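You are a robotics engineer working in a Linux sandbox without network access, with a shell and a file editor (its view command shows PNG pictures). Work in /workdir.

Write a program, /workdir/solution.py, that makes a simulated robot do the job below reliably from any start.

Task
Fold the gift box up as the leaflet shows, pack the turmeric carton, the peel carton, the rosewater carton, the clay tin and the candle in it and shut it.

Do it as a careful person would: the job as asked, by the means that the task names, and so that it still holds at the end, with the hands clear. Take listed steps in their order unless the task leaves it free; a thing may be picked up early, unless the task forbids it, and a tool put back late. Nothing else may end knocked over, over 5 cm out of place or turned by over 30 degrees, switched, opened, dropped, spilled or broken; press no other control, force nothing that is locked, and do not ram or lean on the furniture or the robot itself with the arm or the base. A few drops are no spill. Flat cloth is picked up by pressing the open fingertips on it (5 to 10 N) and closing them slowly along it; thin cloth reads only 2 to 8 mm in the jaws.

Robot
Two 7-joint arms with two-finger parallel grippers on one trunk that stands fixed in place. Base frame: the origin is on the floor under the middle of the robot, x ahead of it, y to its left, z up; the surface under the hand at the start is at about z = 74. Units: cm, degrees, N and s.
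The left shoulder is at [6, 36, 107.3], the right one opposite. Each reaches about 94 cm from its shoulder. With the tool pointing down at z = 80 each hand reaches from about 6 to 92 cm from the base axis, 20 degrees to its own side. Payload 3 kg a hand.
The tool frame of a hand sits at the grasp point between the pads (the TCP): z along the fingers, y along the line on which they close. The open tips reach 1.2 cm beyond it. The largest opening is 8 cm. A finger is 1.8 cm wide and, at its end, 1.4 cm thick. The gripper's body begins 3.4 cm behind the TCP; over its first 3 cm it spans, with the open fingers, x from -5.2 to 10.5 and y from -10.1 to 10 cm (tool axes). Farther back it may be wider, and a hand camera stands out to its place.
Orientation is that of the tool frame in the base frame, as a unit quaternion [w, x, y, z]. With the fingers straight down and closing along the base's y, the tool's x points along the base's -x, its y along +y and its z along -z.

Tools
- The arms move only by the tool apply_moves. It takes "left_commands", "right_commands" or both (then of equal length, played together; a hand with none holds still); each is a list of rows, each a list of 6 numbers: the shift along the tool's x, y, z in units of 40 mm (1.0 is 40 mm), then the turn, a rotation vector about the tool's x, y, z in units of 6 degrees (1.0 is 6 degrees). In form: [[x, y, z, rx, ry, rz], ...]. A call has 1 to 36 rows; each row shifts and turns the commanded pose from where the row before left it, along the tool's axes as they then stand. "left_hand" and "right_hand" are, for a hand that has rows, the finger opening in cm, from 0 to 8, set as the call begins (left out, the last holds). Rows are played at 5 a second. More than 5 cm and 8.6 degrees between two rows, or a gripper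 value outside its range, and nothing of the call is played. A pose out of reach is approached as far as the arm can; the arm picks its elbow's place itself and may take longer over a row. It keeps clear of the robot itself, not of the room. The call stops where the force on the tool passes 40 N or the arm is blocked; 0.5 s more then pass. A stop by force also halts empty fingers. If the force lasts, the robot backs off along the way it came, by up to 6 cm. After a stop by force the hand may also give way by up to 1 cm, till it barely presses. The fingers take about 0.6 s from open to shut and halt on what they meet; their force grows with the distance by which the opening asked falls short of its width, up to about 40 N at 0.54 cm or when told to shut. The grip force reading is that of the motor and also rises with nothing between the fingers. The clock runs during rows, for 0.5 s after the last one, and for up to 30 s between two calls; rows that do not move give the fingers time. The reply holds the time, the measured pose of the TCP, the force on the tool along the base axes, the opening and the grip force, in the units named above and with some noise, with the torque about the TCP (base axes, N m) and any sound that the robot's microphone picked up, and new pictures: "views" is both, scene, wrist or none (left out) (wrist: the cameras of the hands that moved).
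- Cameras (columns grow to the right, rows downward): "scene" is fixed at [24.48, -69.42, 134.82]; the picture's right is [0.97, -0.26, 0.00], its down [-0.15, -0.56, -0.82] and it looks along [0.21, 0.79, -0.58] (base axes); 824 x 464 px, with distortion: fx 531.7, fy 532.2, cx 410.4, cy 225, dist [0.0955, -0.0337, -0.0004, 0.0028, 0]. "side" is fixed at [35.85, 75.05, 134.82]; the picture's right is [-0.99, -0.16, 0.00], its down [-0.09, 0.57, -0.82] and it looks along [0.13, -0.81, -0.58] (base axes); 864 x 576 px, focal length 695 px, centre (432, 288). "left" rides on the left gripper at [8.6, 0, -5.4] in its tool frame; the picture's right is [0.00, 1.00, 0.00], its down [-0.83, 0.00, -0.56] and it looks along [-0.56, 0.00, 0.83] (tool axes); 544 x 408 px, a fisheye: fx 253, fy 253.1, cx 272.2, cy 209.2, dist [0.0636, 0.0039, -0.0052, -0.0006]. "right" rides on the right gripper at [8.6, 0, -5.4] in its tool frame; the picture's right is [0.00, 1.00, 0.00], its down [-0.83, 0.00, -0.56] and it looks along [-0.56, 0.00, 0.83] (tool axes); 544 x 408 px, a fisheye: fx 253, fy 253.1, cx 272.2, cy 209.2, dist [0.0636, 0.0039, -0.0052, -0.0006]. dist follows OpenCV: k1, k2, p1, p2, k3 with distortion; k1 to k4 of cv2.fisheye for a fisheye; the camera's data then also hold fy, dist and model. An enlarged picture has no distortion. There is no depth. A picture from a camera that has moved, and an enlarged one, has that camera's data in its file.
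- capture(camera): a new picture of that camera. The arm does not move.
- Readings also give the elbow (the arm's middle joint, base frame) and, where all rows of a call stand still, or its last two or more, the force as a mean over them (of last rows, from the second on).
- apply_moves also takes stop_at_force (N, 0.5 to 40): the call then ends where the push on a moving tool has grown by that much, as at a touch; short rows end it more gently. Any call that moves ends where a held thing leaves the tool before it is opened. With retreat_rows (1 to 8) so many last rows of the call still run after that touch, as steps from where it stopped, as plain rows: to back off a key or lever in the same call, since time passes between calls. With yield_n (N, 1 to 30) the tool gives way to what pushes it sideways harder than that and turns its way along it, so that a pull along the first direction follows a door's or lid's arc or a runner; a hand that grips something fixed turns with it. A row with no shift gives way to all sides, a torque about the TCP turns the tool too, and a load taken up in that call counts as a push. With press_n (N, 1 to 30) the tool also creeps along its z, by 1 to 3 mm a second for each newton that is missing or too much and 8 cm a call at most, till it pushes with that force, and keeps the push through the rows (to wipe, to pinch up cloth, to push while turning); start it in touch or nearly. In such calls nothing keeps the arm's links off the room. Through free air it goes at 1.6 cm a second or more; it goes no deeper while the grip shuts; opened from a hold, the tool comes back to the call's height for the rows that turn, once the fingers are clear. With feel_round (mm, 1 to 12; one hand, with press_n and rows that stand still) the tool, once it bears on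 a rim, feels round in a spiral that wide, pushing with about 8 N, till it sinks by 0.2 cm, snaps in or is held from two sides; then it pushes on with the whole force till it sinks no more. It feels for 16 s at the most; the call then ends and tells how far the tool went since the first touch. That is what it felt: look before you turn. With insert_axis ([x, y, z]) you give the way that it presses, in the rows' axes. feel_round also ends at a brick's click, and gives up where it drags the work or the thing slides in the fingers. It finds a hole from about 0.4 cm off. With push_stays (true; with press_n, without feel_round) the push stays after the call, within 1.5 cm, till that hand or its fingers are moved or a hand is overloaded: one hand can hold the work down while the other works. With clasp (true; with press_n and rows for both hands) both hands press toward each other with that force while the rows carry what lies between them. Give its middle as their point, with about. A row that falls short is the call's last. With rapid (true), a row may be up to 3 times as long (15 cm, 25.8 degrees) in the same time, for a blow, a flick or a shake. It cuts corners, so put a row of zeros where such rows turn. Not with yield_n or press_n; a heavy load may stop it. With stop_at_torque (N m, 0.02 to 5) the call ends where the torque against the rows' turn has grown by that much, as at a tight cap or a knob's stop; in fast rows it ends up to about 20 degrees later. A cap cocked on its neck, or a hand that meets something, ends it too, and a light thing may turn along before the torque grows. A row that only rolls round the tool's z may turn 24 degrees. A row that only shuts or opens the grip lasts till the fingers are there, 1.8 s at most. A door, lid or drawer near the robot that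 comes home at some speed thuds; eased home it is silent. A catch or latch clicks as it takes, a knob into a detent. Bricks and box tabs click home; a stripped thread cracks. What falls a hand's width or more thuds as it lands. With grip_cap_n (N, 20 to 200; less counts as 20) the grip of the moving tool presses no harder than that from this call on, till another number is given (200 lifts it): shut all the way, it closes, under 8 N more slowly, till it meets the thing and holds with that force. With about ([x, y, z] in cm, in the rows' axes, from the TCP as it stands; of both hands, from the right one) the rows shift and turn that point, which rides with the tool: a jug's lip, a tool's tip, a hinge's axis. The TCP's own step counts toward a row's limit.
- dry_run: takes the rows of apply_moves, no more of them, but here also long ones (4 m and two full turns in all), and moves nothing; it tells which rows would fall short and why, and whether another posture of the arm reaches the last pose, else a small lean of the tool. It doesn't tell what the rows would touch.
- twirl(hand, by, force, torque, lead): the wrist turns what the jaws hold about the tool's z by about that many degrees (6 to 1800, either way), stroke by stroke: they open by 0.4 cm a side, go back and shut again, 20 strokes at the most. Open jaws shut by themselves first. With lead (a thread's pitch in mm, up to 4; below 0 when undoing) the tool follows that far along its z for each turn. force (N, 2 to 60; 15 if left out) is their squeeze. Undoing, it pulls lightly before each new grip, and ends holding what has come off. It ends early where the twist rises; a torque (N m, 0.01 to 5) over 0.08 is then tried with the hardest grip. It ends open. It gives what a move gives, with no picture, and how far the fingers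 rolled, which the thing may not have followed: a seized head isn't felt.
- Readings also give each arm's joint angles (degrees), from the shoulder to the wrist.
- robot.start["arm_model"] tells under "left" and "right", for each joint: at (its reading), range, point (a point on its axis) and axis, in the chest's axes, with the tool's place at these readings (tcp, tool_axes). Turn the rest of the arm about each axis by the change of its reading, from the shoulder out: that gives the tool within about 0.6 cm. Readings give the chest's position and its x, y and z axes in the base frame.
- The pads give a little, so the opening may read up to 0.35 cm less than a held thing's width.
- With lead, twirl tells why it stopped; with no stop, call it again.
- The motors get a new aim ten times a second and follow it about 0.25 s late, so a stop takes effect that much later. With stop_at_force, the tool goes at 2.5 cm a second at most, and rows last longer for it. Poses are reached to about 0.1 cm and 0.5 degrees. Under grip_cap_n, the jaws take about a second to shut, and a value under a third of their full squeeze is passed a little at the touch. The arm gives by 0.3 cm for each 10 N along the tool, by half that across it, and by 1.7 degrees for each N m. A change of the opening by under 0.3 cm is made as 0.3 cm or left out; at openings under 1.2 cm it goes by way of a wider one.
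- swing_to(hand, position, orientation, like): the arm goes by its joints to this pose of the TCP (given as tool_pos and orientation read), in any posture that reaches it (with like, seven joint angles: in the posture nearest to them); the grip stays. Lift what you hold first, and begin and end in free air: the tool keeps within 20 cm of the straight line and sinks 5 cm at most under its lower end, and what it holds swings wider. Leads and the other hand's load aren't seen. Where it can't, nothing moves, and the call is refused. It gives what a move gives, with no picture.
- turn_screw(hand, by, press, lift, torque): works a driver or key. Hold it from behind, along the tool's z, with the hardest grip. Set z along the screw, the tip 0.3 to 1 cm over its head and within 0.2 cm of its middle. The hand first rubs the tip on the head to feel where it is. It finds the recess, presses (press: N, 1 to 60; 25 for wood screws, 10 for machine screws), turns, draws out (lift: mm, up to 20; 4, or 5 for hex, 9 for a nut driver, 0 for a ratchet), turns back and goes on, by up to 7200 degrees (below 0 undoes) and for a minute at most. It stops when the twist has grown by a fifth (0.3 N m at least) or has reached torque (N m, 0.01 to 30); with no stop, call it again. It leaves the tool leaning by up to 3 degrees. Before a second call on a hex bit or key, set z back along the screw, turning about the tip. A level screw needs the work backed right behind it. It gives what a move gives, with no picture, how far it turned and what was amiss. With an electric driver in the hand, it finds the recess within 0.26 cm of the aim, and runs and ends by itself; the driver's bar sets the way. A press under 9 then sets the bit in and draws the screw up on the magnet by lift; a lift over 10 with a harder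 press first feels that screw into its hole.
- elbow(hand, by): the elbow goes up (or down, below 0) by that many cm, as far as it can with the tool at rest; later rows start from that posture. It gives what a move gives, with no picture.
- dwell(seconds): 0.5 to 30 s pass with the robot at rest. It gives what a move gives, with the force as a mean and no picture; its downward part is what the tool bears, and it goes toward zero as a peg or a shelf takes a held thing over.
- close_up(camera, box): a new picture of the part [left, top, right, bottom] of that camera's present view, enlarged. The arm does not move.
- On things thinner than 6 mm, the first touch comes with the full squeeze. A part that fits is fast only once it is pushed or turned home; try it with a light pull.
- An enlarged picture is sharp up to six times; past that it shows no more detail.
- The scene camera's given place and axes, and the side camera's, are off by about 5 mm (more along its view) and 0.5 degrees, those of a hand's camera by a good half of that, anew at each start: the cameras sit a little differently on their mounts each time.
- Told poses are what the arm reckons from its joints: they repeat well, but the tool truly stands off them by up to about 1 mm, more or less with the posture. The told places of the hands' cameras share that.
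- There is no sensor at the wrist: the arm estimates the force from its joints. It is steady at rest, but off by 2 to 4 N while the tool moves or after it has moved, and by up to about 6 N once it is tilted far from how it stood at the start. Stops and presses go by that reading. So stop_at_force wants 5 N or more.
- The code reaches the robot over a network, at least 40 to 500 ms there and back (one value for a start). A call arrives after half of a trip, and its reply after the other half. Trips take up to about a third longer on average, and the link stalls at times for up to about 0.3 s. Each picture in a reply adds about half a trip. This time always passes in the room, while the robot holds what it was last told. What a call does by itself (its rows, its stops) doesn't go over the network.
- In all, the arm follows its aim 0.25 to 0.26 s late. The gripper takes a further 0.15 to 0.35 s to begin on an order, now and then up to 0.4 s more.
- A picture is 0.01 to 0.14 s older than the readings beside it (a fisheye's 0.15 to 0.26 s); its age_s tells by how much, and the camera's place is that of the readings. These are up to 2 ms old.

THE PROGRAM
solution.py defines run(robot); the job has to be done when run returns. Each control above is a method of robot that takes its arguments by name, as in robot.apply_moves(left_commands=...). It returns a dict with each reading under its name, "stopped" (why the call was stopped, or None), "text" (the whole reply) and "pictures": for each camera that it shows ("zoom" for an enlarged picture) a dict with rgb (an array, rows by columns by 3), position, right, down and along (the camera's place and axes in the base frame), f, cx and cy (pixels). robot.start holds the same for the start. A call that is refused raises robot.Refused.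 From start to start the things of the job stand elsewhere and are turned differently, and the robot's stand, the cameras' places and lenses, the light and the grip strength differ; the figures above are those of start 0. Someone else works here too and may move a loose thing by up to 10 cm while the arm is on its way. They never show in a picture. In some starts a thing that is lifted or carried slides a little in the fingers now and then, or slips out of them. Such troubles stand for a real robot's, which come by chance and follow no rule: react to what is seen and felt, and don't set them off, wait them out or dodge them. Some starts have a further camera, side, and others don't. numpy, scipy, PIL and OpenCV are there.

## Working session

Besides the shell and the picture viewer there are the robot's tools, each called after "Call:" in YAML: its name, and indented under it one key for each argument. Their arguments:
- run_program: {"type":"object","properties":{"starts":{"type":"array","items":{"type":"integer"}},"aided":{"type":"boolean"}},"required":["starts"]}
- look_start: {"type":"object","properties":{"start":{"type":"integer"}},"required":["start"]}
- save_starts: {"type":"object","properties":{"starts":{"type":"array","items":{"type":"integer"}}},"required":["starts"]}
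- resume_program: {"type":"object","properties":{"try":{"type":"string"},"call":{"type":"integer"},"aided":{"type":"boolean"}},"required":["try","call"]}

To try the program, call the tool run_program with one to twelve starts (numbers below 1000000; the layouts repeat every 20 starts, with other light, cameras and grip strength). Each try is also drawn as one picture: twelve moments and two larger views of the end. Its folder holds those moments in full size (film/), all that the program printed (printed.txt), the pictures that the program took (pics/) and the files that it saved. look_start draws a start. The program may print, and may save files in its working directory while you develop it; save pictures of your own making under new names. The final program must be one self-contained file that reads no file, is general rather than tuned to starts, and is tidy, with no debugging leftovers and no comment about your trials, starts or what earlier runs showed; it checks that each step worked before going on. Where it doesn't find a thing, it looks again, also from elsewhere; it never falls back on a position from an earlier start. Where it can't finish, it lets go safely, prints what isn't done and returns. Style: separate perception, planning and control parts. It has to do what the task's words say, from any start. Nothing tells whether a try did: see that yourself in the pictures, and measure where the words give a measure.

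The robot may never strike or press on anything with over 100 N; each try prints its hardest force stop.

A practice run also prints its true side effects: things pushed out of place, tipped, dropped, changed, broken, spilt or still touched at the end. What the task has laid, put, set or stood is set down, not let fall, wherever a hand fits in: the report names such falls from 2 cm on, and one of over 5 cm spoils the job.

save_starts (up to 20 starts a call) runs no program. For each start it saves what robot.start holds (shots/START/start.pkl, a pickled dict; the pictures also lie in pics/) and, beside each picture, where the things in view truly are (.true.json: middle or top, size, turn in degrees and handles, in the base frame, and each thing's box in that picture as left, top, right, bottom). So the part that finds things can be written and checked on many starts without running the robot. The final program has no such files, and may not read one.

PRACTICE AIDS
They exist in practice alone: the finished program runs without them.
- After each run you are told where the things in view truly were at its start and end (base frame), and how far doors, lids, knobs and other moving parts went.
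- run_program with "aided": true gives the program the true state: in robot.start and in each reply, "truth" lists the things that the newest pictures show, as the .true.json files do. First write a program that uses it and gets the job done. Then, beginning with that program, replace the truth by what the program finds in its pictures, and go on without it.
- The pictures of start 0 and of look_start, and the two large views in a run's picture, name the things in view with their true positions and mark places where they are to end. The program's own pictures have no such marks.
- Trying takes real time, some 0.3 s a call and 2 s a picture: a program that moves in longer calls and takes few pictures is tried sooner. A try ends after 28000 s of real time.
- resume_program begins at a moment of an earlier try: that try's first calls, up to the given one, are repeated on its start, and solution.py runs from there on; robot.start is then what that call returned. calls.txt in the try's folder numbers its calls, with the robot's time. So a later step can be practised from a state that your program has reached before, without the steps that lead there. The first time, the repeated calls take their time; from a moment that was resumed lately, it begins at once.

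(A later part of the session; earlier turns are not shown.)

```bash
cd /workdir; ls; ls dev; cat mk.sh; cat dev/lib.py
```

```text
__pycache__
dev
mk.sh
mont.py
pics
rect0.py
runs
shots
solution.py
start0
v
c1.py
c2.py
c3.py
c4.py
c5.py
clearD.pkl
e1.py
e10.py
e11.py
e12.py
e13.py
e14.py
e15.py
e16.py
e17.py
e18.py
e2.py
e20.py
e21.py
e22.py
e23.py
e24.py
e25.py
e26.py
e27.py
e28.py
e29.py
e3.py
e30.py
e4.py
e5.py
e6.py
e7.py
e8.py
e9.py
handview.py
kin.py
kin_in.py
lib.py
steps.py
#!/bin/bash
cd /workdir; cat dev/kin_in.py dev/lib.py dev/steps.py "$@" > solution.py; python3 -m py_compile solution.py
import numpy as np, math
from scipy.spatial.transform import Rotation as Rot
np.set_printoptions(precision=2,suppress=True,linewidth=200)
def unit(v):
    v=np.asarray(v,float); return v/np.linalg.norm(v)
def rot(axis,deg): return Rot.from_rotvec(unit(axis)*math.radians(deg)).as_matrix()
def q2R(q): return Rot.from_quat([q[1],q[2],q[3],q[0]]).as_matrix()
def R2q(R):
    x,y,z,w=Rot.from_matrix(R).as_quat(); return [w,x,y,z]
def frame(z,x):
    z=unit(z); x=np.asarray(x,float); x=unit(x-z*(x@z)); return np.column_stack([x,np.cross(z,x),z])
DOWN=np.array([0,0,-1.])
def lowest(p,R,op):
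    pts=[[x,k*(op/2+y),1.2] for x in(-.9,.9) for k in(-1,1) for y in(0,1.35)]+[[x,y,z] for x in(-1.85,1.85) for y,z in((-9,-3.4),(9,-3.4),(-10.1,-4.5),(10.1,-4.5),(-10.1,-11),(10.1,-11))]+[[x,y,z] for y in(-1.6,1.6) for x,z in((-5.2,-4.6),(-5.2,-8.2),(9.7,-5),(11,-7))]
    return (p+np.array(pts)@R.T)[:,2].min()
def hboxes(h,op):
    m=1 if h=='left' else -1
    return np.array([[-1.9,1.9,-10.1,10.1,-8,-3.4],[-2.6,2.6,-10.1,10.1,-11.5,-8],[-5.2,-1.9,-1.6,1.6,-8.2,-4.6],[7.6,11,-1.3,1.3,-8.4,-5],[2,8,-.5,.5,-9.8,-6.8],
      [-1,1,op/2,op/2+1.4,-.6,1.2],[-1,1,-op/2-1.4,-op/2,-.6,1.2],[-1.1,1.1,op/2,op/2+2.6,-3.4,-.6],[-1.1,1.1,-op/2-2.6,-op/2,-3.4,-.6],
      [-4.2,4.2,min(0,9.2*m),max(0,9.2*m),-15,-11],[-4,4,-4,4,-19,-10]])
_HP={}
def hpoints(h,op):
    k=(h,round(op))
    if k not in _HP:
        out=[]
        for b in hboxes(*k):
            ax=[np.linspace(b[2*i],b[2*i+1],max(2,int((b[2*i+1]-b[2*i])/1.2)+1)) for i in range(3)]
            G=np.stack(np.meshgrid(*ax),-1).reshape(-1,3); e=(np.isclose(G,b[::2])|np.isclose(G,b[1::2])).sum(1); out.append(G[e>=2])
        _HP[k]=np.vstack(out)
    return _HP[k]
def hgap(pl,ol,pr,orr):
    if np.linalg.norm(pl[0]-pr[0])>38: return 9
    best=9
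    for (h,a,oa),(k,b,ob) in((('left',pl,ol),('right',pr,orr)),(('right',pr,orr),('left',pl,ol))):
        P=(a[0]+hpoints(h,oa)@a[1].T-b[0])@b[1]; Bx=hboxes(k,ob)
        d=np.maximum(np.maximum(Bx[None,:,::2]-P[:,None],P[:,None]-Bx[None,:,1::2]),0)
        best=min(best,np.sqrt((d*d).sum(-1)).min())
    return best
class Rig:
    def __init__(s,robot):
        s.r=robot; s.last=robot.start; s.truth={}
        s.cmd={h:s.pose(h) for h in('left','right')}
        s.note(robot.start); s.n=0
    def note(s,r):
        if 'left_tool_pos' in r: s.last=r
        for t in r.get('truth',[]) or []: s.truth[t['name'].replace('gift box ','')]=t
        s.fresh=[t['name'].replace('gift box ','') for t in r.get('truth',[]) or []]
        return r
    def pose(s,h): return np.array(s.last[h+'_tool_pos'],float),q2R(s.last[h+'_orientation'])
    def force(s,h): return np.array(s.last[h+'_wrist_force'],float)
    def sync(s,*hs):
        for h in hs or('left','right'): s.cmd[h]=s.pose(h)
    def go(s,left=None,right=None,step=3.0,turn=7.0,lo=None,ro=None,hold=0,**kw):
        """left/right: lists of (p,R) waypoints, equal length"""
        paths={h:w for h,w in(('left',left),('right',right)) if w is not None}
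        if lo is not None and 'left' not in paths: paths['left']=[s.cmd['left']]*max([len(w) for w in paths.values()]+[1])
        if ro is not None and 'right' not in paths: paths['right']=[s.cmd['right']]*max([len(w) for w in paths.values()]+[1])
        n=max(len(w) for w in paths.values())
        paths={h:list(w)+[w[-1]]*(n-len(w)) for h,w in paths.items()}
        cur={h:s.cmd[h] for h in paths}; seq={h:[] for h in paths}
        for k in range(n):
            m=1
            for h in paths:
                p,R=paths[h][k]; p0,R0=cur[h]
                m=max(m,math.ceil(np.linalg.norm(p-p0)/step-1e-6),math.ceil(math.degrees(Rot.from_matrix(R0.T@R).magnitude())/turn-1e-6))
            for h in paths:
                p,R=paths[h][k]; p0,R0=cur[h]; rv=Rot.from_matrix(R0.T@R).as_rotvec()
                for i in range(1,m+1): seq[h].append((p0+(p-p0)*i/m,R0@Rot.from_rotvec(rv*i/m).as_matrix()))
                cur[h]=(p,R)
        for h in paths: seq[h]+=[cur[h]]*hold
        N=len(next(iter(seq.values())))
        for h in paths:
            op={'left':lo,'right':ro}[h]; op=s.last[h+'_opening'] if op is None else op
            prev=s.cmd[h]
            for p,R in seq[h]:
                z=lowest(p,R,op)-74
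                assert z>-1.1,('through table',h,z)
                assert z>1 or lowest(*prev,op)-74-z<.85,('fast near table',h,z)
                prev=(p,R)
        ops={h:max(s.last[h+'_opening'],o or 0) for h,o in(('left',lo),('right',ro))}
        gp=min((hgap(seq['left'][i] if 'left' in seq else s.cmd['left'],ops['left'],seq['right'][i] if 'right' in seq else s.cmd['right'],ops['right']),i) for i in list(range(0,N,2))+[N-1])
        if gp[0]<1.5: print(f'  GAP {gp[0]:.1f} row {gp[1]}/{N} call {s.n+1}')
        assert gp[0]>.2
        for a in range(0,N,36):
            args=dict(kw)
            for h in paths:
                rows=[];p0,R0=s.cmd[h]
                for p,R in seq[h][a:a+36]:
                    rows.append([float(x) for x in list(R0.T@(p-p0)/4)+list(np.degrees(Rot.from_matrix(R0.T@R).as_rotvec())/6)]); p0,R0=p,R
                args[h+'_commands']=rows; s.cmd[h]=(p0,R0)
            if a==0:
                if lo is not None: args['left_hand']=lo
                if ro is not None: args['right_hand']=ro
            if a+36<N: args.pop('views',None)
            r=s.note(s.r.apply_moves(**args)); s.n+=1
            c=clearance(r['left_joint angles'],r['right_joint angles'])
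            if c[0]<3: print('  LINK',c,s.n)
            if r['stopped']:
                print('  STOP',r['stopped'][:80],s.force('left'),s.force('right')); s.sync(); break
        return r
    def swing(s,h,p,R,**kw):
        r=s.note(s.r.swing_to(hand=h,position=[float(x) for x in p],orientation=[float(x) for x in R2q(R)],**kw)); s.cmd[h]=(np.array(p,float),R); s.n+=1
        if r['stopped']: print('  STOP swing',r['stopped']); s.sync(h)
        return r
    def cap(s,c): s.n+=1; return s.note(s.r.capture(camera=c))['pictures'][c]
    def zoom(s,c,P,half):
        cam=s.r.start['pictures'][c] if c in s.r.start.get('pictures',{}) else s.cap(c)
        d=np.array(P)-cam['position']; z=d@cam['along']
        x=cam['cx']+cam['f']*(d@cam['right'])/z; y=cam['cy']+cam['f']*(d@cam['down'])/z; w=cam['f']*half/z
        H,W=cam['rgb'].shape[:2]; hh=w*H/W
        s.n+=1
        return s.note(s.r.close_up(camera=c,box=[int(max(0,x-w)),int(max(0,y-hh)),int(min(W,x+w)),int(min(H,y+hh))]))
class Box:
    def __init__(s,c,deg):
        s.o=np.array([c[0],c[1],74.0]); s.deg=deg; s.R=rot([0,0,1],deg)
    def P(s,*p): return s.o+s.R@np.array(p if len(p)==3 else p[0],float)
    def inv(s,p): return s.R.T@(np.array(p)-s.o)
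    def tip(s,p,z=(0,0,-1),x=(0,1,0),off=(0,0,1.2)):
        """pose with the tool point `off` at box point p"""
        R=s.R@frame(z,x); return s.P(p)-R@np.array(off,float),R
def true_box(g):
    t=g.truth['gift box']; c=np.array(t['centre'][:2]); deg=t['yaw']+90
    return Box(c,deg)
def rep(g,B,tag,hands=('left','right')):
    out=f"[{g.n} {g.last['time_s']:.0f}s] {tag}:"
    for h in hands:
        p,R=g.pose(h); out+=f" {h[0].upper()} tip{B.inv(p+R[:,2]*1.2)} err{B.R.T@(p-g.cmd[h][0])} F{B.R.T@g.force(h)} o{g.last[h+'_opening']}"
    ab=lambda n:''.join(w[0] for w in n.split()) if ' ' in n else n
    s=' '.join(f"{ab(n)}={g.truth[n]['now']:.0f}" for n in sorted(g.fresh) if 'now' in g.truth[n] and abs(g.truth[n]['now'])>0.4)
    if 'gift box' in g.fresh: t=g.truth['gift box']; s+=f" | box {B.inv(t['centre'])} yaw{t['yaw']+90-B.deg:.0f} tilt{t['tilt']}"
    snd=[l for l in g.last['text'].split('\n') if not l.startswith(('time_s','left_','right_','chest','left joints','right joints','stopped in'))]
    print(out,'||',s,snd if snd else '')
def sd(a): return math.sin(math.radians(a))
def cd(a): return math.cos(math.radians(a))
def J(g): print('    J',g.last['left_joint angles'],g.last['right_joint angles'])

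# ---------------------------------------------------------------- box frame with v toward the robot's left
HAND={1:'left',-1:'right'}
UP=np.array([0,0,1.]); U=np.array([1.,0,0]); V=np.array([0,1.,0])
class BF:
    def __init__(s,c,deg,z=74.0):
        s.o=np.array([c[0],c[1],z]); s.deg=deg; s.m=1 if cd(deg)>0 else -1
        s.R=rot([0,0,1],deg)@np.diag([1,s.m,1])
    def P(s,p): return s.o+s.R@np.array(p,float)
    def inv(s,p): return s.R.T@(np.array(p)-s.o)
    def at(s,p,z,y,cam,off=(0,0,1.2)):
        """tool point off (along camera side, along y, along z) at box point p"""
        z=unit(z); y=np.asarray(y,float); y=unit(y-z*(y@z)); x=np.cross(y,z)
        if x@np.asarray(cam,float)<0: x=-x
        t=np.asarray(p,float)-off[0]*x-off[1]*y-off[2]*z
        return s.P(t),frame(s.R@z,s.R@x)
def lean(d,deg):
    """tool axis pointing down with the wrist leaning toward d"""
    return -UP*cd(deg)-unit(d)*sd(deg)
def tbox(g):
    t=g.truth['gift box']; return BF(t['centre'],t['yaw']+90)
def psi(h,R):
    """camera heading: 0 toward the robot, 90 outward, 180 away"""
    sw=Rot.align_vectors([DOWN],[R[:,2]])[0].as_matrix(); x=sw@R[:,0]; s=1 if h=='left' else -1
    return (math.degrees(math.atan2(s*x[1],-x[0]))+90)%360-90
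def blend(h,Ra,Rb,t):
    s=1 if h=='left' else -1
    a=psi(h,Ra)*(1-t)+psi(h,Rb)*t; z=unit(Ra[:,2]*(1-t)+Rb[:,2]*t)
    R0=frame(DOWN,[-cd(a),s*sd(a),0])
    return Rot.align_vectors([z],[DOWN])[0].as_matrix()@R0
def route(g,h,goal,z=83,out=None):
    p0,R0=g.cmd[h]; p1,R1=goal
    o=np.zeros(3) if out is None else np.asarray(out,float)
    a=p0.copy(); a[2]=max(z,a[2]); b=p1+o; b[2]=max(z,b[2])
    n=max(1,math.ceil(abs(psi(h,R0)-psi(h,R1))/24))
    path=[(a,R0)]+[(a+(b-a)*k/n,blend(h,R0,R1,k/n)) for k in range(1,n+1)]
    low=p1+UP*max(0,77-lowest(p1,R1,8))
    if out is not None: path+=[(low+o,R1)]
    path+=[(low,R1)]; m=math.ceil((low-p1)[2]/.7)
    return path+[(low+(p1-low)*k/m,R1) for k in range(1,m+1)]
def mv(g,h,path,op=None,**kw):
    if op is not None: kw['lo' if h=='left' else 'ro']=op
    return g.go(**{h:path},**kw)
def travel(g,h,goal,op=None,z=83,out=None,**kw):
    r=mv(g,h,route(g,h,goal,z,out),op,step=4,turn=8.2,**kw)
    e=np.linalg.norm(g.pose(h)[0]-goal[0])
    if e>.25:
        print('  travel err',h,round(e,2),g.pose(h)[0]-goal[0]); J(g); g.sync(h); r=mv(g,h,[goal])
        e=np.linalg.norm(g.pose(h)[0]-goal[0])
        assert e<.25,('still',e)
    return r
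def park(g,B,s,op=None):
    h=HAND[s]; p,R=g.cmd[h]; q=B.inv(p)
    travel(g,h,(B.P((q[0]*.5,s*24,14)),R),op)
def st(g,B,tag,*hs):
    out=f"[{g.n} {g.last['time_s']:.0f}s] {tag}:"
    f=lambda a,n=1:'('+' '.join(f'{x:.{n}f}' for x in a)+')'
    for h in hs:
        p,R=g.pose(h); e=B.R.T@(p-g.cmd[h][0]); ea=math.degrees(Rot.from_matrix(R.T@g.cmd[h][1]).magnitude())
        out+=f" {h[0].upper()} t{f(B.inv(p+R[:,2]*1.2),2)} e{f(e,2)}{ea:.0f} F{f(B.R.T@g.force(h))} o{g.last[h+'_opening']}"
    ab=lambda n:''.join(w[0] for w in n.split()) if ' ' in n else n
    out+=' | '+' '.join(f"{ab(n)}={g.truth[n]['now']:.0f}" for n in sorted(g.fresh) if 'now' in g.truth[n] and abs(g.truth[n]['now'])>0.6)
    if 'gift box' in g.fresh: t=g.truth['gift box']; out+=f" | box{f(B.inv(t['centre']))} y{(t['yaw']+90-B.deg+180)%360-180:.0f} t{t['tilt']}"
    snd=[l for l in g.last['text'].split('\n') if not l.startswith(('time_s','left_','right_','chest','left joints','right joints','stopped in','pictures')) and l.strip()]
    print(out,snd if snd else '')

def dry(g,h,path):
    rows=[];p0,R0=g.cmd[h]
    for p,R in path:
        rows.append([float(x) for x in list(R0.T@(p-p0)/4)+list(np.degrees(Rot.from_matrix(R0.T@R).as_rotvec())/6)]); p0,R0=p,R
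    return g.r.dry_run(**{h+'_commands':rows})
```

```bash
cd /workdir; cat dev/steps.py
```

```text
def hold(g,B,s,p,z,y,cam,op=0,off=(0,0,1.2),depth=.8):
    h=HAND[s]; P=lambda d:B.at((p[0],p[1],.35+d),z,y,cam,off)
    travel(g,h,P(2),op); mv(g,h,[P(0),P(-depth)],step=.5,hold=1)
def line(a,b,step):
    a=np.array(a,float); b=np.array(b,float); n=max(1,math.ceil(np.linalg.norm(b-a)/step)); return [a+(b-a)*k/n for k in range(1,n+1)]
def edge_lift(g,B,s,c,o,w,upto=50,cam=None,tilt=14):
    h=HAND[s]; c=np.array(c,float); o=np.array(o,float)
    T=lambda r,z,tl=2.4:B.at(c+o*r+UP*z,lean(o,tl),o,cam,(0,4,1.2))
    travel(g,h,T(w+.3,1.5),8,out=B.R@V*s*6)
    mv(g,h,[T(*q) for q in line((w+.3,1.5),(w+.3,.2),.4)+line((w+.3,.2),(w+.25,0),.1)+line((w+.25,0),(w-.15,0),.06)],hold=1); st(g,B,'edge',h)
    path=[T(w-.15-.3*min(z,1)-z*z/(2.9*w),z) for z in np.arange(.1,2.05,.1)]
    mv(g,h,path); st(g,B,'lift',h)
    path=[T(*q) for q in line((w-.7,2),(w+.2,1.9),.45)+line((w+.2,1.9),(w+.2,.15),.6)+line((w+.2,.15),(w-.15,.15),.15)]
    for a in np.arange(8,upto+.1,2):
        lag=np.interp(a,[6,upto],[.35,.6])
        path.append(T(w*cd(a)+.15*sd(a)-np.interp(a,[8,20,upto],[.2,.3,.25]),.15+w*sd(a)-.15*cd(a)-lag,2.4+(tilt-2.4)*max(0,a-15)/(upto-15)))
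    mv(g,h,path); st(g,B,'lifted',h)
def push_over(g,B,s,c,o,w,a0,a1,cam,tl=10,r=3.6):
    h=HAND[s]; c=np.array(c,float); o=np.array(o,float); k=1 if o@np.array(cam)>0 else -1
    X=lambda x,z:B.at(c+o*x+UP*z,lean(o,tl),np.cross(o,UP),cam,(-.9*k,0,1.2))
    p,R=g.cmd[h]; mv(g,h,[(p+B.R@o*1.8,R),(p+B.R@o*4,R)],step=.9); st(g,B,'off',h)
    travel(g,h,X(w+.7,.6),0,z=79)
    path=[X(w*cd(a)+.15*sd(a)-.25,max(.6,w*sd(a)-.9)) for a in np.arange(a0,75,5)]+[X(r*cd(a)+.15*sd(a),.15+r*sd(a)-.15*cd(a)) for a in np.linspace(80,a1,int((a1-80)/5)+1)]
    mv(g,h,path,step=.6); st(g,B,'over',h)
    mv(g,h,path[::-1][:int((a1-65)/5):2]+[X(w*cd(55)+.5,w)],step=1.2); st(g,B,'off',h)
def side(g,B,s,up=-5.3):
    up*=B.m
    hold(g,B,-s,(0,-s*4.6),lean(-s*V,15),U,-s*V,depth=.85); st(g,B,'hold',HAND[-s])
    edge_lift(g,B,s,(up,s*8.15,0),s*V,4.85,cam=-B.m*U)
    push_over(g,B,s,(up*.5,s*8.15,0),s*V,4.85,20,143,s*V)
def away(g,B,s,op=None,u=0):
    h=HAND[s]; p,R=g.cmd[h]; a=p.copy(); a[2]=max(a[2],86); b=B.P((u,s*19,12)); b[0]=max(b[0],42)
    mv(g,h,[(a,R),(b,R)],op,step=4)
def ear(g,B,s,e,shut=0.6,log=False):
    """e=-1 front, +1 back"""
    h=HAND[s]
    E=lambda x,v:B.at((e*(7.06+x),s*v,2.5),-UP,-s*V,-B.m*U,(0,3,1.2))
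    travel(g,h,E(4.0,12.8),6)
    path=[E(4.0,11),E(4.0,9.8),E(3.7,8.4),E(3.0,7.0),E(2.0,5.9),E(.8,5.4),E(-.5,5.2),E(-1.4,5.15),E(-2.3,5.15)]
    if log:
        for i in range(0,9,3): mv(g,h,path[i:i+3],step=.5); st(g,B,f'ear{i}',h)
    else: mv(g,h,path,step=.8); st(g,B,'ear',h)
    mv(g,h,[path[-1]],shut,hold=6,grip_cap_n=20); st(g,B,'pinch',h)
    p,R=path[-1]; mv(g,h,[(p,R)]*5+[(p+UP*5,R)],6,step=1.2); st(g,B,'up',h)
def ears(g,B,seq,log=False):
    for s,e in seq:
        hold(g,B,-s,(-e*11,-s*4),lean(-e*U,8),V,-B.m*U); st(g,B,'hold',HAND[-s])
        ear(g,B,s,e,log=log); away(g,B,s); away(g,B,-s)
def ear_pose(B,s,e,a,b,r,h):
    d=s*V*cd(a)+UP*sd(a); n=-s*V*sd(a)+UP*cd(a)
    t=e*U*cd(b)+n*sd(b); nb=n*cd(b)-e*U*sd(b)
    return B.at(np.array([e*7.06,s*8.15,.15])+d*h+t*r,-d,nb,-t)
def ear2(g,B,s,e,top=152,a=76,log=False,r=None,hh=2.5,wait=0):
    h=HAND[s]; r=r or (4.5 if e<0 else 4.1)
    E=lambda b,z=hh,a=a:ear_pose(B,s,e,a,b,r,z)
    travel(g,h,E(0,6.2,72),4); mv(g,h,[E(0,hh,72)],step=1.3)
    mv(g,h,[E(0,hh,72)],.6,hold=2)
    if log: st(g,B,'straddle',h)
    path=[E(b,hh,np.interp(b,[0,30],[72,a])) for b in np.linspace(0,top,20)[1:]]
    if log:
        for i in range(0,19,5): mv(g,h,path[i:i+5],turn=8.5); st(g,B,f'ear{i}',h)
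    else: mv(g,h,path,turn=8.5); st(g,B,'ear',h)
    if wait: g.note(g.r.dwell(seconds=wait)); st(g,B,'dwell',h)
    mv(g,h,[E(b) for b in np.linspace(top,82,10)[1:]],turn=8.5)
    mv(g,h,[E(82)]*3+[E(82,7)],3,step=1.5); st(g,B,'up',h)
def wall_pose(B,s,u,a,h,cam,pitch=0):
    d=s*V*cd(a)+UP*sd(a); n=-s*V*sd(a)+UP*cd(a)
    return B.at(np.array([u,s*8.15,.15])+d*h,-d*cd(pitch)-U*sd(pitch),n,cam)
def pinch(g,B,s,u,a0=71,a=84,cam=U,pre=.3,pitch=0):
    h=HAND[s]; W=lambda a,z:wall_pose(B,s,u,a,z,cam,pitch)
    travel(g,h,W(a0+3,6.5),4); mv(g,h,[W(a0+3,2.4)],step=1.4)
    mv(g,h,[W(a0+3,2.4),W(a,2.4),W(a,2.4),W(a,2.4)],1.2)
    mv(g,h,[W(a,2.4)],0,hold=4,grip_cap_n=20)
    if pre: mv(g,h,[W(a,2.4-pre)])
def unpinch(g,B,s):
    h=HAND[s]; p,R=g.pose(h); mv(g,h,[(p,R)]*3+[(p-R[:,2]*5,R)],4,step=1.7)
def look(g,B,tag,P=(-6,0,3),half=14,cams=('scene',)):
    for c in cams: g.zoom(c,B.P(P),half)
    st(g,B,tag)
def turned(B,pose,about,axis,deg):
    """pose turned about a box-frame axis; deg follows the right-hand rule in box coordinates"""
    Q=B.R@rot(axis,deg)@B.R.T; o=B.P(about); return o+Q@(pose[0]-o),Q@pose[1]
def front(g,B,s,v=4.5,log=True):
    """s: worker's side"""
    h=HAND[s]; k=HAND[-s]; held=g.cmd[k]; tilt=lambda d:turned(B,held,(7.4,0,0),V,d)
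    F=lambda x,z,op,tl=15:B.at((-7.4+x,s*v,.15+z),lean(-U,tl),U,s*V,(0,op/2+1.35,1.2))
    mv(g,k,[tilt(6)],turn=2); st(g,B,'tilt',k)
    travel(g,h,F(-11.5,1.0,0),0)
    mv(g,h,[F(-10.2,1.0,0)],step=.5); st(g,B,'edge',h,k)
    g.go(**{h:[F(-9.8,1.4,0),F(-9.4,2,0)],k:[tilt(3),tilt(0)]},step=.3,turn=1.5); st(g,B,'down',h,k)
    mv(g,h,[F(x,z,0) for x,z in((-8.3,3.6),(-6.5,5.3),(-4.3,6.6))],step=.7); st(g,B,'up',h,k)
    mv(g,h,[F(-4.3,6.6,2.6)]*3+[F(x,z,2.6) for x,z in((-1.5,7.1),(.8,7))],2.6,step=.7); st(g,B,'up',h,k); look(g,B,'z')
    mv(g,h,[F(x,z,2.6) for x,z in((2.6,6.4),(3.6,5.4),(3.7,4.5))],step=.5); st(g,B,'over',h,k); look(g,B,'z')
    mv(g,h,[F(3.8,3.2,2.6,7),F(3.8,2,2.6,0)],step=.4); st(g,B,'in',h,k); look(g,B,'z')
    unpinch(g,B,-s); st(g,B,'free',h)
    mv(g,h,[F(3.8,2,2.6,0)]+[F(2.1,2,.9,0)]*6,0,grip_cap_n=30,step=.5); st(g,B,'click',h); look(g,B,'z')
    p,R=g.cmd[h]; mv(g,h,[(p,R)]*3+[(p+UP*6,R)],4,step=1.5); look(g,B,'z')
def press_over(g,B,s,top,wait,u=-2.6,r=3.7,tl=10):
    h=HAND[s]; c=np.array((u,s*8.15,0)); o=s*V; w=4.85
    X=lambda x,z:B.at(c+o*x+UP*z,lean(o,tl),np.cross(o,UP),o,(-.9,0,1.2))
    A=lambda a:X(r*cd(a)+.15*sd(a),.15+r*sd(a)-.15*cd(a))
    travel(g,h,X(4,3.6),0,z=81)
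    mv(g,h,[A(a) for a in np.linspace(80,top,14)],step=.6)
    if wait: g.note(g.r.dwell(seconds=wait)); st(g,B,'dwell',h)
    mv(g,h,[A(a) for a in np.arange(top,75,-12)]+[X(3.5,5)],step=1.2); away(g,B,s); st(g,B,'off',h)
def ear3(g,B,s,e,b0=-10,top=152,wait=0,hh=2.5):
    h=HAND[s]; r=4.5 if e<0 else 4.1
    E=lambda b,z=hh,a=82:ear_pose(B,s,e,a,b,r,z)
    travel(g,h,E(b0,6.2,88),5,z=81); mv(g,h,[E(b0,hh,88)],step=1.3)
    mv(g,h,[E(b0,hh,88),E(b0),E(b0)]+[E(b) for b in np.linspace(b0,top,int((top-b0)/8.3)+2)[1:]],.6,turn=8.5); st(g,B,'ear',h)
    if wait: g.note(g.r.dwell(seconds=wait))
    mv(g,h,[E(b,hh,86) for b in np.linspace(top,86,10)[1:]],turn=8.5)
    mv(g,h,[E(86,hh,86)]*3+[E(86,7,86)],3,step=1.5); st(g,B,'up',h)
def front(g,B,s,v=4.5,op=3.2,TL=28):
    """s: worker's side"""
    h=HAND[s]; k=HAND[-s]; held=g.cmd[k]; tilt=lambda d:turned(B,held,(7.4,0,0),V,d)
    F=lambda x,z,op,tl=15:B.at((-7.4+x,s*v,.15+z),lean(-U,tl),U,s*V,(0,op/2+1.35,1.2))
    O=lambda x,z,op,tl:B.at((-7.4+x,s*v,.15+z),lean(-U,tl),U,s*V,(0,-op/2,1.2))
    mv(g,k,[tilt(6)],turn=2)
    travel(g,h,F(-11.5,1.0,0),0)
    mv(g,h,[F(-10.2,1.0,0)],step=.5)
    g.go(**{h:[F(-9.8,1.4,0),F(-9.4,2,0)],k:[tilt(3),tilt(0)]},step=.3,turn=1.5)
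    mv(g,h,[F(x,z,0) for x,z in((-8.4,3.9),(-6.6,6.0),(-3.7,7.9),(-1,8.5))],step=.7); st(g,B,'up',h,k)
    mv(g,h,[F(-7,7.5,0),F(-9.5,5.5,0,TL)],step=1.5); st(g,B,'off',h)
    mv(g,h,[F(-8,4,op,TL)]*3+[F(x,z,op,TL) for x,z in((-4.4,4),(-2,5.4),(.6,6))],op,step=.7); st(g,B,'up2',h,k)
    mv(g,h,[O(-.2,3.9,op,TL)],step=.5); st(g,B,'over',h,k); look(g,B,'z')
    mv(g,h,[O(-.2,3.5,op,14)],step=.3,turn=2); st(g,B,'in1',h,k)
    mv(g,h,[O(-.2,2.8,op,4),O(-.2,1.9,op,0)],step=.3,turn=2); st(g,B,'in',h,k); look(g,B,'z')
    unpinch(g,B,-s); st(g,B,'free',h)
    mv(g,h,[O(-.2,1.9,op,0)]+[O(-.2,1.9,.9,0)]*8,0,grip_cap_n=30,step=.5); st(g,B,'click',h)
    p,R=g.cmd[h]; mv(g,h,[(p,R)]*3+[(p+UP*6,R)],4,step=1.5); look(g,B,'z')
def front(g,B,s,v=4.0,op=4.2,TL=15,rho=4.2):
    """s: worker's side"""
    h=HAND[s]; k=HAND[-s]; held=g.cmd[k]; tilt=lambda d:turned(B,held,(7.4,0,0),V,d)
    F=lambda x,z,op,tl=TL:B.at((-7.4+x,s*v,.15+z),lean(-U,tl),U,s*V,(0,op/2+1.35,1.2))
    O=lambda x,z,op,tl:B.at((-7.4+x,s*v,.15+z),lean(-U,tl),U,s*V,(0,-op/2,1.2))
    A=lambda t:F(rho*sd(t)-.15*cd(t),4.86+rho*cd(t)+.15*sd(t)+.35*np.clip((t-70)/20,0,1),op)
    mv(g,k,[tilt(6)],turn=2)
    travel(g,h,F(-11.5,1.0,0),0)
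    mv(g,h,[F(-10.2,1.0,0)],step=.5)
    g.go(**{h:[F(-9.8,1.4,0),F(-9.4,2,0)],k:[tilt(3),tilt(0)]},step=.3,turn=1.5)
    mv(g,h,[F(x,z,0) for x,z in((-8.4,3.9),(-6.6,6.1),(-3.7,8.1))],step=.7); st(g,B,'up',h)
    mv(g,h,[F(-3.7,8.1,op)]*3+[A(0)],op,step=.7); st(g,B,'0',h,k)
    for t in(20,40,65,90): mv(g,h,[A(t-10),A(t)],step=.4); st(g,B,str(t),h)
    mv(g,h,[F(4.2,4.6,op)],step=.3); st(g,B,'100',h,k)
    mv(g,h,[F(4.1,4.6,3)]*5,3,step=.3); st(g,B,'back',h); look(g,B,'z')
    unpinch(g,B,-s); away(g,B,-s); st(g,B,'free',h)
    mv(g,h,[O(-.15,3,3,8)],step=.3,turn=2); st(g,B,'in1',h)
    mv(g,h,[O(-.15,1.9,3,0)],step=.3,turn=2); st(g,B,'in',h); look(g,B,'z')
    mv(g,h,[O(-.15,1.9,.9,0)]*8,0,grip_cap_n=30,step=.5); st(g,B,'click',h)
    p,R=g.cmd[h]; mv(g,h,[(p,R)]*3+[(p+UP*6,R)],4,step=1.5); look(g,B,'z')
def front_pose(B,s,v,z): return B.at((-7.1,s*v,z),-UP,U,s*V)
def grab_front(g,B,s,v=4.0,z=2):
    h=HAND[s]; travel(g,h,front_pose(B,s,v,6.5),4); mv(g,h,[front_pose(B,s,v,z)],step=1.5)
    mv(g,h,[front_pose(B,s,v,z)]*5,0,grip_cap_n=200)
def over_x(g,B,s,c,o,w,top,wait,tl=10):
    h=HAND[s]; c=np.array(c,float); r=w-1.15
    X=lambda x,z:B.at(c+o*x+UP*z,lean(o,tl),np.cross(o,UP),o,(-.9,0,1.2))
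    A=lambda a:X(r*cd(a)+.15*sd(a),.15+r*sd(a)-.15*cd(a)+.3*np.clip((a-150)/30,0,1))
    p,R=g.cmd[h]; mv(g,h,[(p+B.R@o*1.8,R),(p+B.R@o*4,R)],step=.9); st(g,B,'off',h)
    travel(g,h,X(w+.7,.6),0,z=79)
    mv(g,h,[X(w*cd(a)+.15*sd(a)-.25,max(.6,w*sd(a)-.9)) for a in np.arange(20,75,7)]+[A(a) for a in np.linspace(80,top,15)],step=.6)
    if wait: g.note(g.r.dwell(seconds=wait))
    st(g,B,'over',h)
    mv(g,h,[A(a) for a in np.arange(top,80,-14)]+[X(2,5)],step=1.2); st(g,B,'off',h)
def over_y(g,B,s,c,o,w,top,wait,tl=15):
    h=HAND[s]; c=np.array(c,float); r=w-1.15
    X=lambda x,z,tl=tl:B.at(c+o*x+UP*z,lean(o,tl),-o,s*V,(0,1.35,1.2))
    A=lambda a:X(r*cd(a)+.15*sd(a),.15+r*sd(a)-.15*cd(a)+.3*np.clip((a-150)/30,0,1),np.interp(a,[100,170],[tl,0]))
    p,R=g.cmd[h]; mv(g,h,[(p+B.R@o*1.8,R),(p+B.R@o*3,R)],step=.9); st(g,B,'off',h)
    travel(g,h,X(w+.7,.85),0,z=82)
    mv(g,h,[X(w*cd(a)+.15*sd(a)-.25,max(.85,w*sd(a)-.9)) for a in np.arange(20,75,7)]+[A(a) for a in np.linspace(80,top,15)],step=.6)
    if wait: g.note(g.r.dwell(seconds=wait))
    st(g,B,'over',h)
    mv(g,h,[A(a) for a in np.arange(top,80,-14)]+[X(2,5)],step=1.2); st(g,B,'off',h)
def wing(g,B,s,top=178,wait=5):
    hold(g,B,-s,(23,-s*4.0),lean(-s*V,15),U,-s*V,depth=.85); st(g,B,'hold',HAND[-s])
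    edge_lift(g,B,s,(18.3,s*7.7,0),s*V,4.1,cam=-B.m*U)
    over_x(g,B,s,(19.5,s*7.7,0),s*V,4.1,top,wait)
def lift_x(g,B,s,c,o,w,pen=.55,tl=1,log=(),upto=60):
    h=HAND[s]; c=np.array(c,float)
    X=lambda x,z,tl=tl:B.at(c+o*x+UP*z,lean(o,tl),np.cross(o,UP),o,(-.9,0,1.2))
    travel(g,h,X(w+.4,1.5),0)
    mv(g,h,[X(*q) for q in line((w+.4,1.5),(w+.4,.2),.45)+line((w+.4,.2),(w+.3,0),.1)+line((w+.3,0),(w-pen*.7,0),.08)],hold=1); st(g,B,'edge',h)
    P=lambda a:X((w-pen)*cd(a),w*sd(a)*(1-.3*pen/w))
    a0=0
    for a in list(log)+[upto]:
        mv(g,h,[P(b) for b in np.arange(a0+2,a+.1,2)]); a0=a; st(g,B,f'a{a}',h)
def on_x(g,B,s,c,o,w,top,wait,a0=25,tl=10):
    h=HAND[s]; c=np.array(c,float); r=w-1.15
    X=lambda x,z:B.at(c+o*x+UP*z,lean(o,tl),np.cross(o,UP),o,(-.9,0,1.2))
    A=lambda a:X(r*cd(a)+.15*sd(a),.15+r*sd(a)-.15*cd(a)+.3*np.clip((a-150)/30,0,1))
    mv(g,h,[X(w+.6,3),X(w+.6,.6)],step=.7); st(g,B,'off',h)
    mv(g,h,[X(w*cd(a)+.15*sd(a)-.25,max(.6,w*sd(a)-.9)) for a in np.arange(a0,75,7)]+[A(a) for a in np.linspace(80,top,15)],step=.6)
    if wait: g.note(g.r.dwell(seconds=wait))
    st(g,B,'over',h)
    mv(g,h,[A(a) for a in np.arange(top,80,-14)]+[X(2,5)],step=1.2); st(g,B,'off',h)
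```

```bash
cd /workdir; cat dev/kin_in.py; cat dev/e30.py; ls runs
```

```text
import numpy as np, math
"""Offline model: Panda FK/IK emulation and sphere clearance."""
from scipy.spatial.transform import Rotation as Rot
DA=[0,0,0,8.25,-8.25,0,8.8]; D=[33.3,0,31.6,0,38.4,0,0]; AL=[0,-90,90,90,-90,90,90]
LO=np.array([-164,-99,-164,6,-164,-33,-209.]); HI=np.array([164,99,164,174,164,179,119.])
def Rz(a):
    c,s=math.cos(a),math.sin(a); T=np.eye(4); T[:2,:2]=[[c,-s],[s,c]]; return T
def Rx(a):
    c,s=math.cos(a),math.sin(a); T=np.eye(4); T[1:3,1:3]=[[c,-s],[s,c]]; return T
def Tr(x,y,z):
    T=np.eye(4); T[:3,3]=x,y,z; return T
PRE=[Rx(math.radians(AL[i]))@Tr(DA[i],0,0)@Tr(0,0,D[i]) for i in range(7)]
def signs(h): m=-1 if h=='left' else 1; return np.array([m,1,m,-1,m,-1,m])
def toq(h,j): return np.radians(signs(h)*np.array(j,float)+[0,0,0,0,0,180,0])
def fk(h,j):
    q=toq(h,j); T=Tr(6,36 if h=='left' else -36,74); F=[]
    for i in range(7):
        T=T@PRE[i]@Rz(q[i]); F.append(T)
    F.append(T@Tr(0,0,20.7)@Rz(math.pi))
    return F
def jac(h,F):
    p=F[7][:3,3]; s=signs(h)
    return np.array([np.r_[np.cross(F[i][:3,2],p-F[i][:3,3])/100,F[i][:3,2]]*s[i] for i in range(7)]).T
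def ik(h,j,p,R,it=12):
    j=np.array(j,float)
    for _ in range(it):
        F=fk(h,j); e=np.r_[(p-F[7][:3,3])/100,Rot.from_matrix(R@F[7][:3,:3].T).as_rotvec()]
        if np.linalg.norm(e)<2e-4: break
        Jm=jac(h,F); dq=Jm.T@np.linalg.solve(Jm@Jm.T+1e-4*np.eye(6),e)
        j=np.clip(j+np.degrees(np.clip(dq,-.2,.2)),LO,HI)
    F=fk(h,j); e=np.linalg.norm(p-F[7][:3,3])+10*Rot.from_matrix(R@F[7][:3,:3].T).magnitude()
    return j,e
def sline(a,b,r,n): return [list(np.array(a)+(np.array(b)-np.array(a))*t)+[r] for t in np.linspace(0,1,n)]
SPH={2:sline((0,0,-12),(0,0,-6),6.2,2)+sline((8.25,2,0),(8.25,6,0),5.6,2),
     3:sline((0,0,2),(0,0,6),5.6,2)+sline((-8.25,7,0),(-8.25,11,0),5.8,2),
     4:sline((0,0,-25),(0,0,-21),5.8,2)+sline((0,4,-19),(0,7.5,-13),3.8,3)+sline((0,8,-11),(0,9,-5),3.2,3)+sline((0,4.5,0),(0,8,0),5.0,2),
     5:[[0,0,1,4.9],[4.4,0,0,4.9],[8.8,-1.2,0,4.6],[8.8,2,0,4.6],[8.8,4.5,0,4.0]],
     6:[[0,0,7.5,4.4],[0,0,9.5,4.0]]}
HSPH=sline((0,-7.5,-9.3),(0,7.5,-9.3),3.1,7)+sline((0,-8,-5.7),(0,8,-5.7),2.5,7)+sline((3,0,-10),(7.5,0,-6.5),1.0,4)+[[9,0,-5.6,2.0]]
def spheres(h,j,op=0):
    if h=='left':
        a,n=spheres('right',j,op); a[:,1]*=-1; return a,n
    F=fk(h,j); out=[];names=[]
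    fing=[[0,s*(op/2+y),z,r] for s in(-1,1) for y,z,r in((.7,.3,1.0),(1.1,-1.2,1.15),(1.6,-2.6,1.2))]
    m=1 if h=='left' else -1
    fing+=[[x,m*y,-12.6,2.5] for x in(-1.5,1.5) for y in(5,7.8)]
    for k,S in list(SPH.items())+[(7,HSPH+fing)]:
        S=np.array(S,float); out.append(np.c_[S[:,:3]@F[k][:3,:3].T+F[k][:3,3],S[:,3]]); names+=[f'L{k+1}.{i}' for i in range(len(S))]
    return np.vstack(out),names
def clearance(jl,jr,ol=0,orr=0):
    a,na=spheres('left',jl,ol); b,nb=spheres('right',jr,orr)
    d=np.linalg.norm(a[:,None,:3]-b[None,:,:3],axis=2)-a[:,3:]-b[:,3]
    H=lambda ns:[n[1] in '78' for n in ns]; d[np.ix_(H(na),H(nb))]+=20
    i,k=np.unravel_index(d.argmin(),d.shape); return round(float(d[i,k]),1),na[i],nb[k]
def run(robot):
    g=Rig(robot); B=BF((37.7,-.2),-6.8)
    for s in(-1,1):
        hold(g,B,-s,(20.5,-s*4.0),lean(-s*V,15),U,-s*V,depth=.85); st(g,B,'hold',HAND[-s])
        lift_x(g,B,s,(20.3,s*7.7,0),s*V,4.1,log=(6,14,24,40),pen=.6)
        if g.truth[('left' if s>0 else 'right')+' lid wing']['now']>20: on_x(g,B,s,(20.3,s*7.7,0),s*V,4.1,178,5)
        away(g,B,-1,u=15); away(g,B,1,u=15)
    g.cap('scene'); st(g,B,'wings')
002_start16
003_start16
004_start16
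005_start3
006_start3
007_start3
008_start3
009_start3
010_start3
011_start3
012_start3
013_start3
014_start3
015_start3
016_start3
017_start3
018_start3
019_start3
020_start3
021_start3
022_start3
023_start3
024_start3
025_start3
026_start3
027_start3
028_start3
029_start3
030_start3
031_start3
032_start3
033_start3
034_start3
035_start3
036_start3
```

```bash
cd /workdir; ls v pics | head -80; ls runs/004_start16 runs/004_start16/pics runs/035_start3; cat shots/3/pics/*scene.true.json | head -150
```

```text
pics:

v:
a.png
leaf.png
m1.png
m2.png
rect.png
runs/004_start16:
calls.txt
film
film.png
pics
printed.txt
solution.py

runs/004_start16/pics:
000_left.json
000_left.png
000_right.json
000_right.png
000_scene.json
000_scene.png
000_side.json
000_side.png
001_zoom.json
001_zoom.png
002_zoom.json
002_zoom.png
003_zoom.json
003_zoom.png
004_zoom.json
004_zoom.png
005_zoom.json
005_zoom.png
006_zoom.json
006_zoom.png
007_zoom.json
007_zoom.png
008_zoom.json
008_zoom.png
009_zoom.json
009_zoom.png
010_zoom.json
010_zoom.png
011_zoom.json
011_zoom.png

runs/035_start3:
calls.txt
film
film.png
pics
printed.txt
solution.py
{"time_s": 0.0, "things": [{"name": "gift box", "centre": [45.1, -0.8, 74.1], "size": [16.3, 14.8, 0.3], "yaw": -96.0, "tilt": 0, "foot_top_z": [74.0, 74.3], "box": [343, 253, 458, 334]}, {"name": "turmeric carton", "centre": [51.7, 15.2, 74.9], "size": [5.4, 3.6, 1.8], "yaw": -16.0, "tilt": 0, "foot_top_z": [74.0, 75.8], "box": [391, 215, 422, 235]}, {"name": "gift box inside", "top": [45.3, -0.8, 74.3], "size": [13.6, 11.1], "yaw": -96.0}, {"name": "peel carton", "centre": [40.9, 24.1, 74.9], "size": [5.0, 3.4, 1.8], "yaw": 159.0, "tilt": 0, "foot_top_z": [74.0, 75.8], "box": [321, 200, 351, 218]}, {"name": "rosewater carton", "centre": [50.3, 22.2,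 74.9], "size": [6.2, 2.4, 1.8], "yaw": 11.0, "tilt": 0, "foot_top_z": [74.0, 75.8], "box": [370, 195, 406, 218]}, {"name": "clay tin", "centre": [43.6, -24.2, 74.8], "size": [4.2, 4.2, 1.7], "yaw": 99.0, "tilt": 0, "foot_top_z": [74.0, 75.7], "box": [422, 388, 457, 424]}, {"name": "candle", "centre": [56.2, -21.9, 74.8], "size": [3.7, 3.7, 1.6], "yaw": -135.0, "tilt": 0, "foot_top_z": [74.0, 75.6], "box": [510, 355, 541, 385]}, {"name": "gift box left side", "centre": [46.2, 9.8, 74.1], "moves": "turns", "axis": [1.0, -0.1, 0.0], "pivot": [46.0, 7.4, 74.1], "now": -0.0, "shut_open": [90.0, 0.0], "box": [340, 237, 429, 264]}, {"name": "gift box left front ear", "centre": [36.3, 10.7, 74.1], "handles": [[33.9, 10.0, 74.1]], "moves": "turns", "axis": [0.1, 1.0, 0.0], "pivot": [39.2, 10.5, 74.1], "now": -0.0, "shut_open": [90.0, 0.0], "box": [306, 248, 344, 269]}, {"name": "gift box left back ear", "centre": [55.9, 8.8, 74.1], "handles": [[57.9, 7.6, 74.1]], "moves": "turns", "axis": [-0.1, -1.0, 0.0], "pivot": [53.2, 9.1, 74.1], "now": 0.0, "shut_open": [90.0, 0.0], "box": [424, 236, 461, 253]}, {"name": "gift box right back ear", "centre": [53.8, -12.2, 74.1], "handles": [[55.9, -12.0, 74.1]], "moves": "turns", "axis": [-0.1, -1.0, 0.0], "pivot": [51.1, -12.0, 74.1], "now": 0.0, "shut_open": [90.0, 0.0], "box": [456, 314, 501, 341]}, {"name": "gift box right side", "centre": [44.1, -11.3, 74.1], "moves": "turns", "axis": [-1.0, 0.1, 0.0], "pivot": [44.3, -8.9, 74.1], "now": -0.0, "shut_open": [90.0, 0.0], "box": [358, 318, 465, 358]}, {"name": "gift box right lid wing", "centre": [63.5, -12.2, 74.1], "handles": [[64.5, -13.6, 74.1]], "moves": "turns", "axis": [-1.0, 0.1, 0.0], "pivot": [63.4, -10.3, 74.1], "now": 0.0, "shut_open": [90.0, 0.0], "box": [493, 299, 575, 327]},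 {"name": "gift box right front ear", "centre": [34.2, -10.3, 74.1], "handles": [[31.9, -9.6, 74.1]], "moves": "turns", "axis": [0.1, 1.0, 0.0], "pivot": [37.1, -10.6, 74.1], "now": -0.0, "shut_open": [90.0, 0.0], "box": [314, 334, 363, 362]}, {"name": "gift box left lid wing", "centre": [65.4, 6.8, 74.1], "handles": [[66.7, 8.0, 74.1]], "moves": "turns", "axis": [1.0, -0.1, 0.0], "pivot": [65.0, 5.0, 74.1], "now": 0.0, "shut_open": [90.0, 0.0], "box": [463, 230, 534, 251]}, {"name": "gift box front wall", "centre": [35.4, 0.2, 74.1], "moves": "turns", "axis": [0.1, 1.0, 0.0], "pivot": [37.8, 0.0, 74.1], "now": -0.0, "shut_open": [90.0, 0.0], "box": [312, 264, 355, 339]}]}
```

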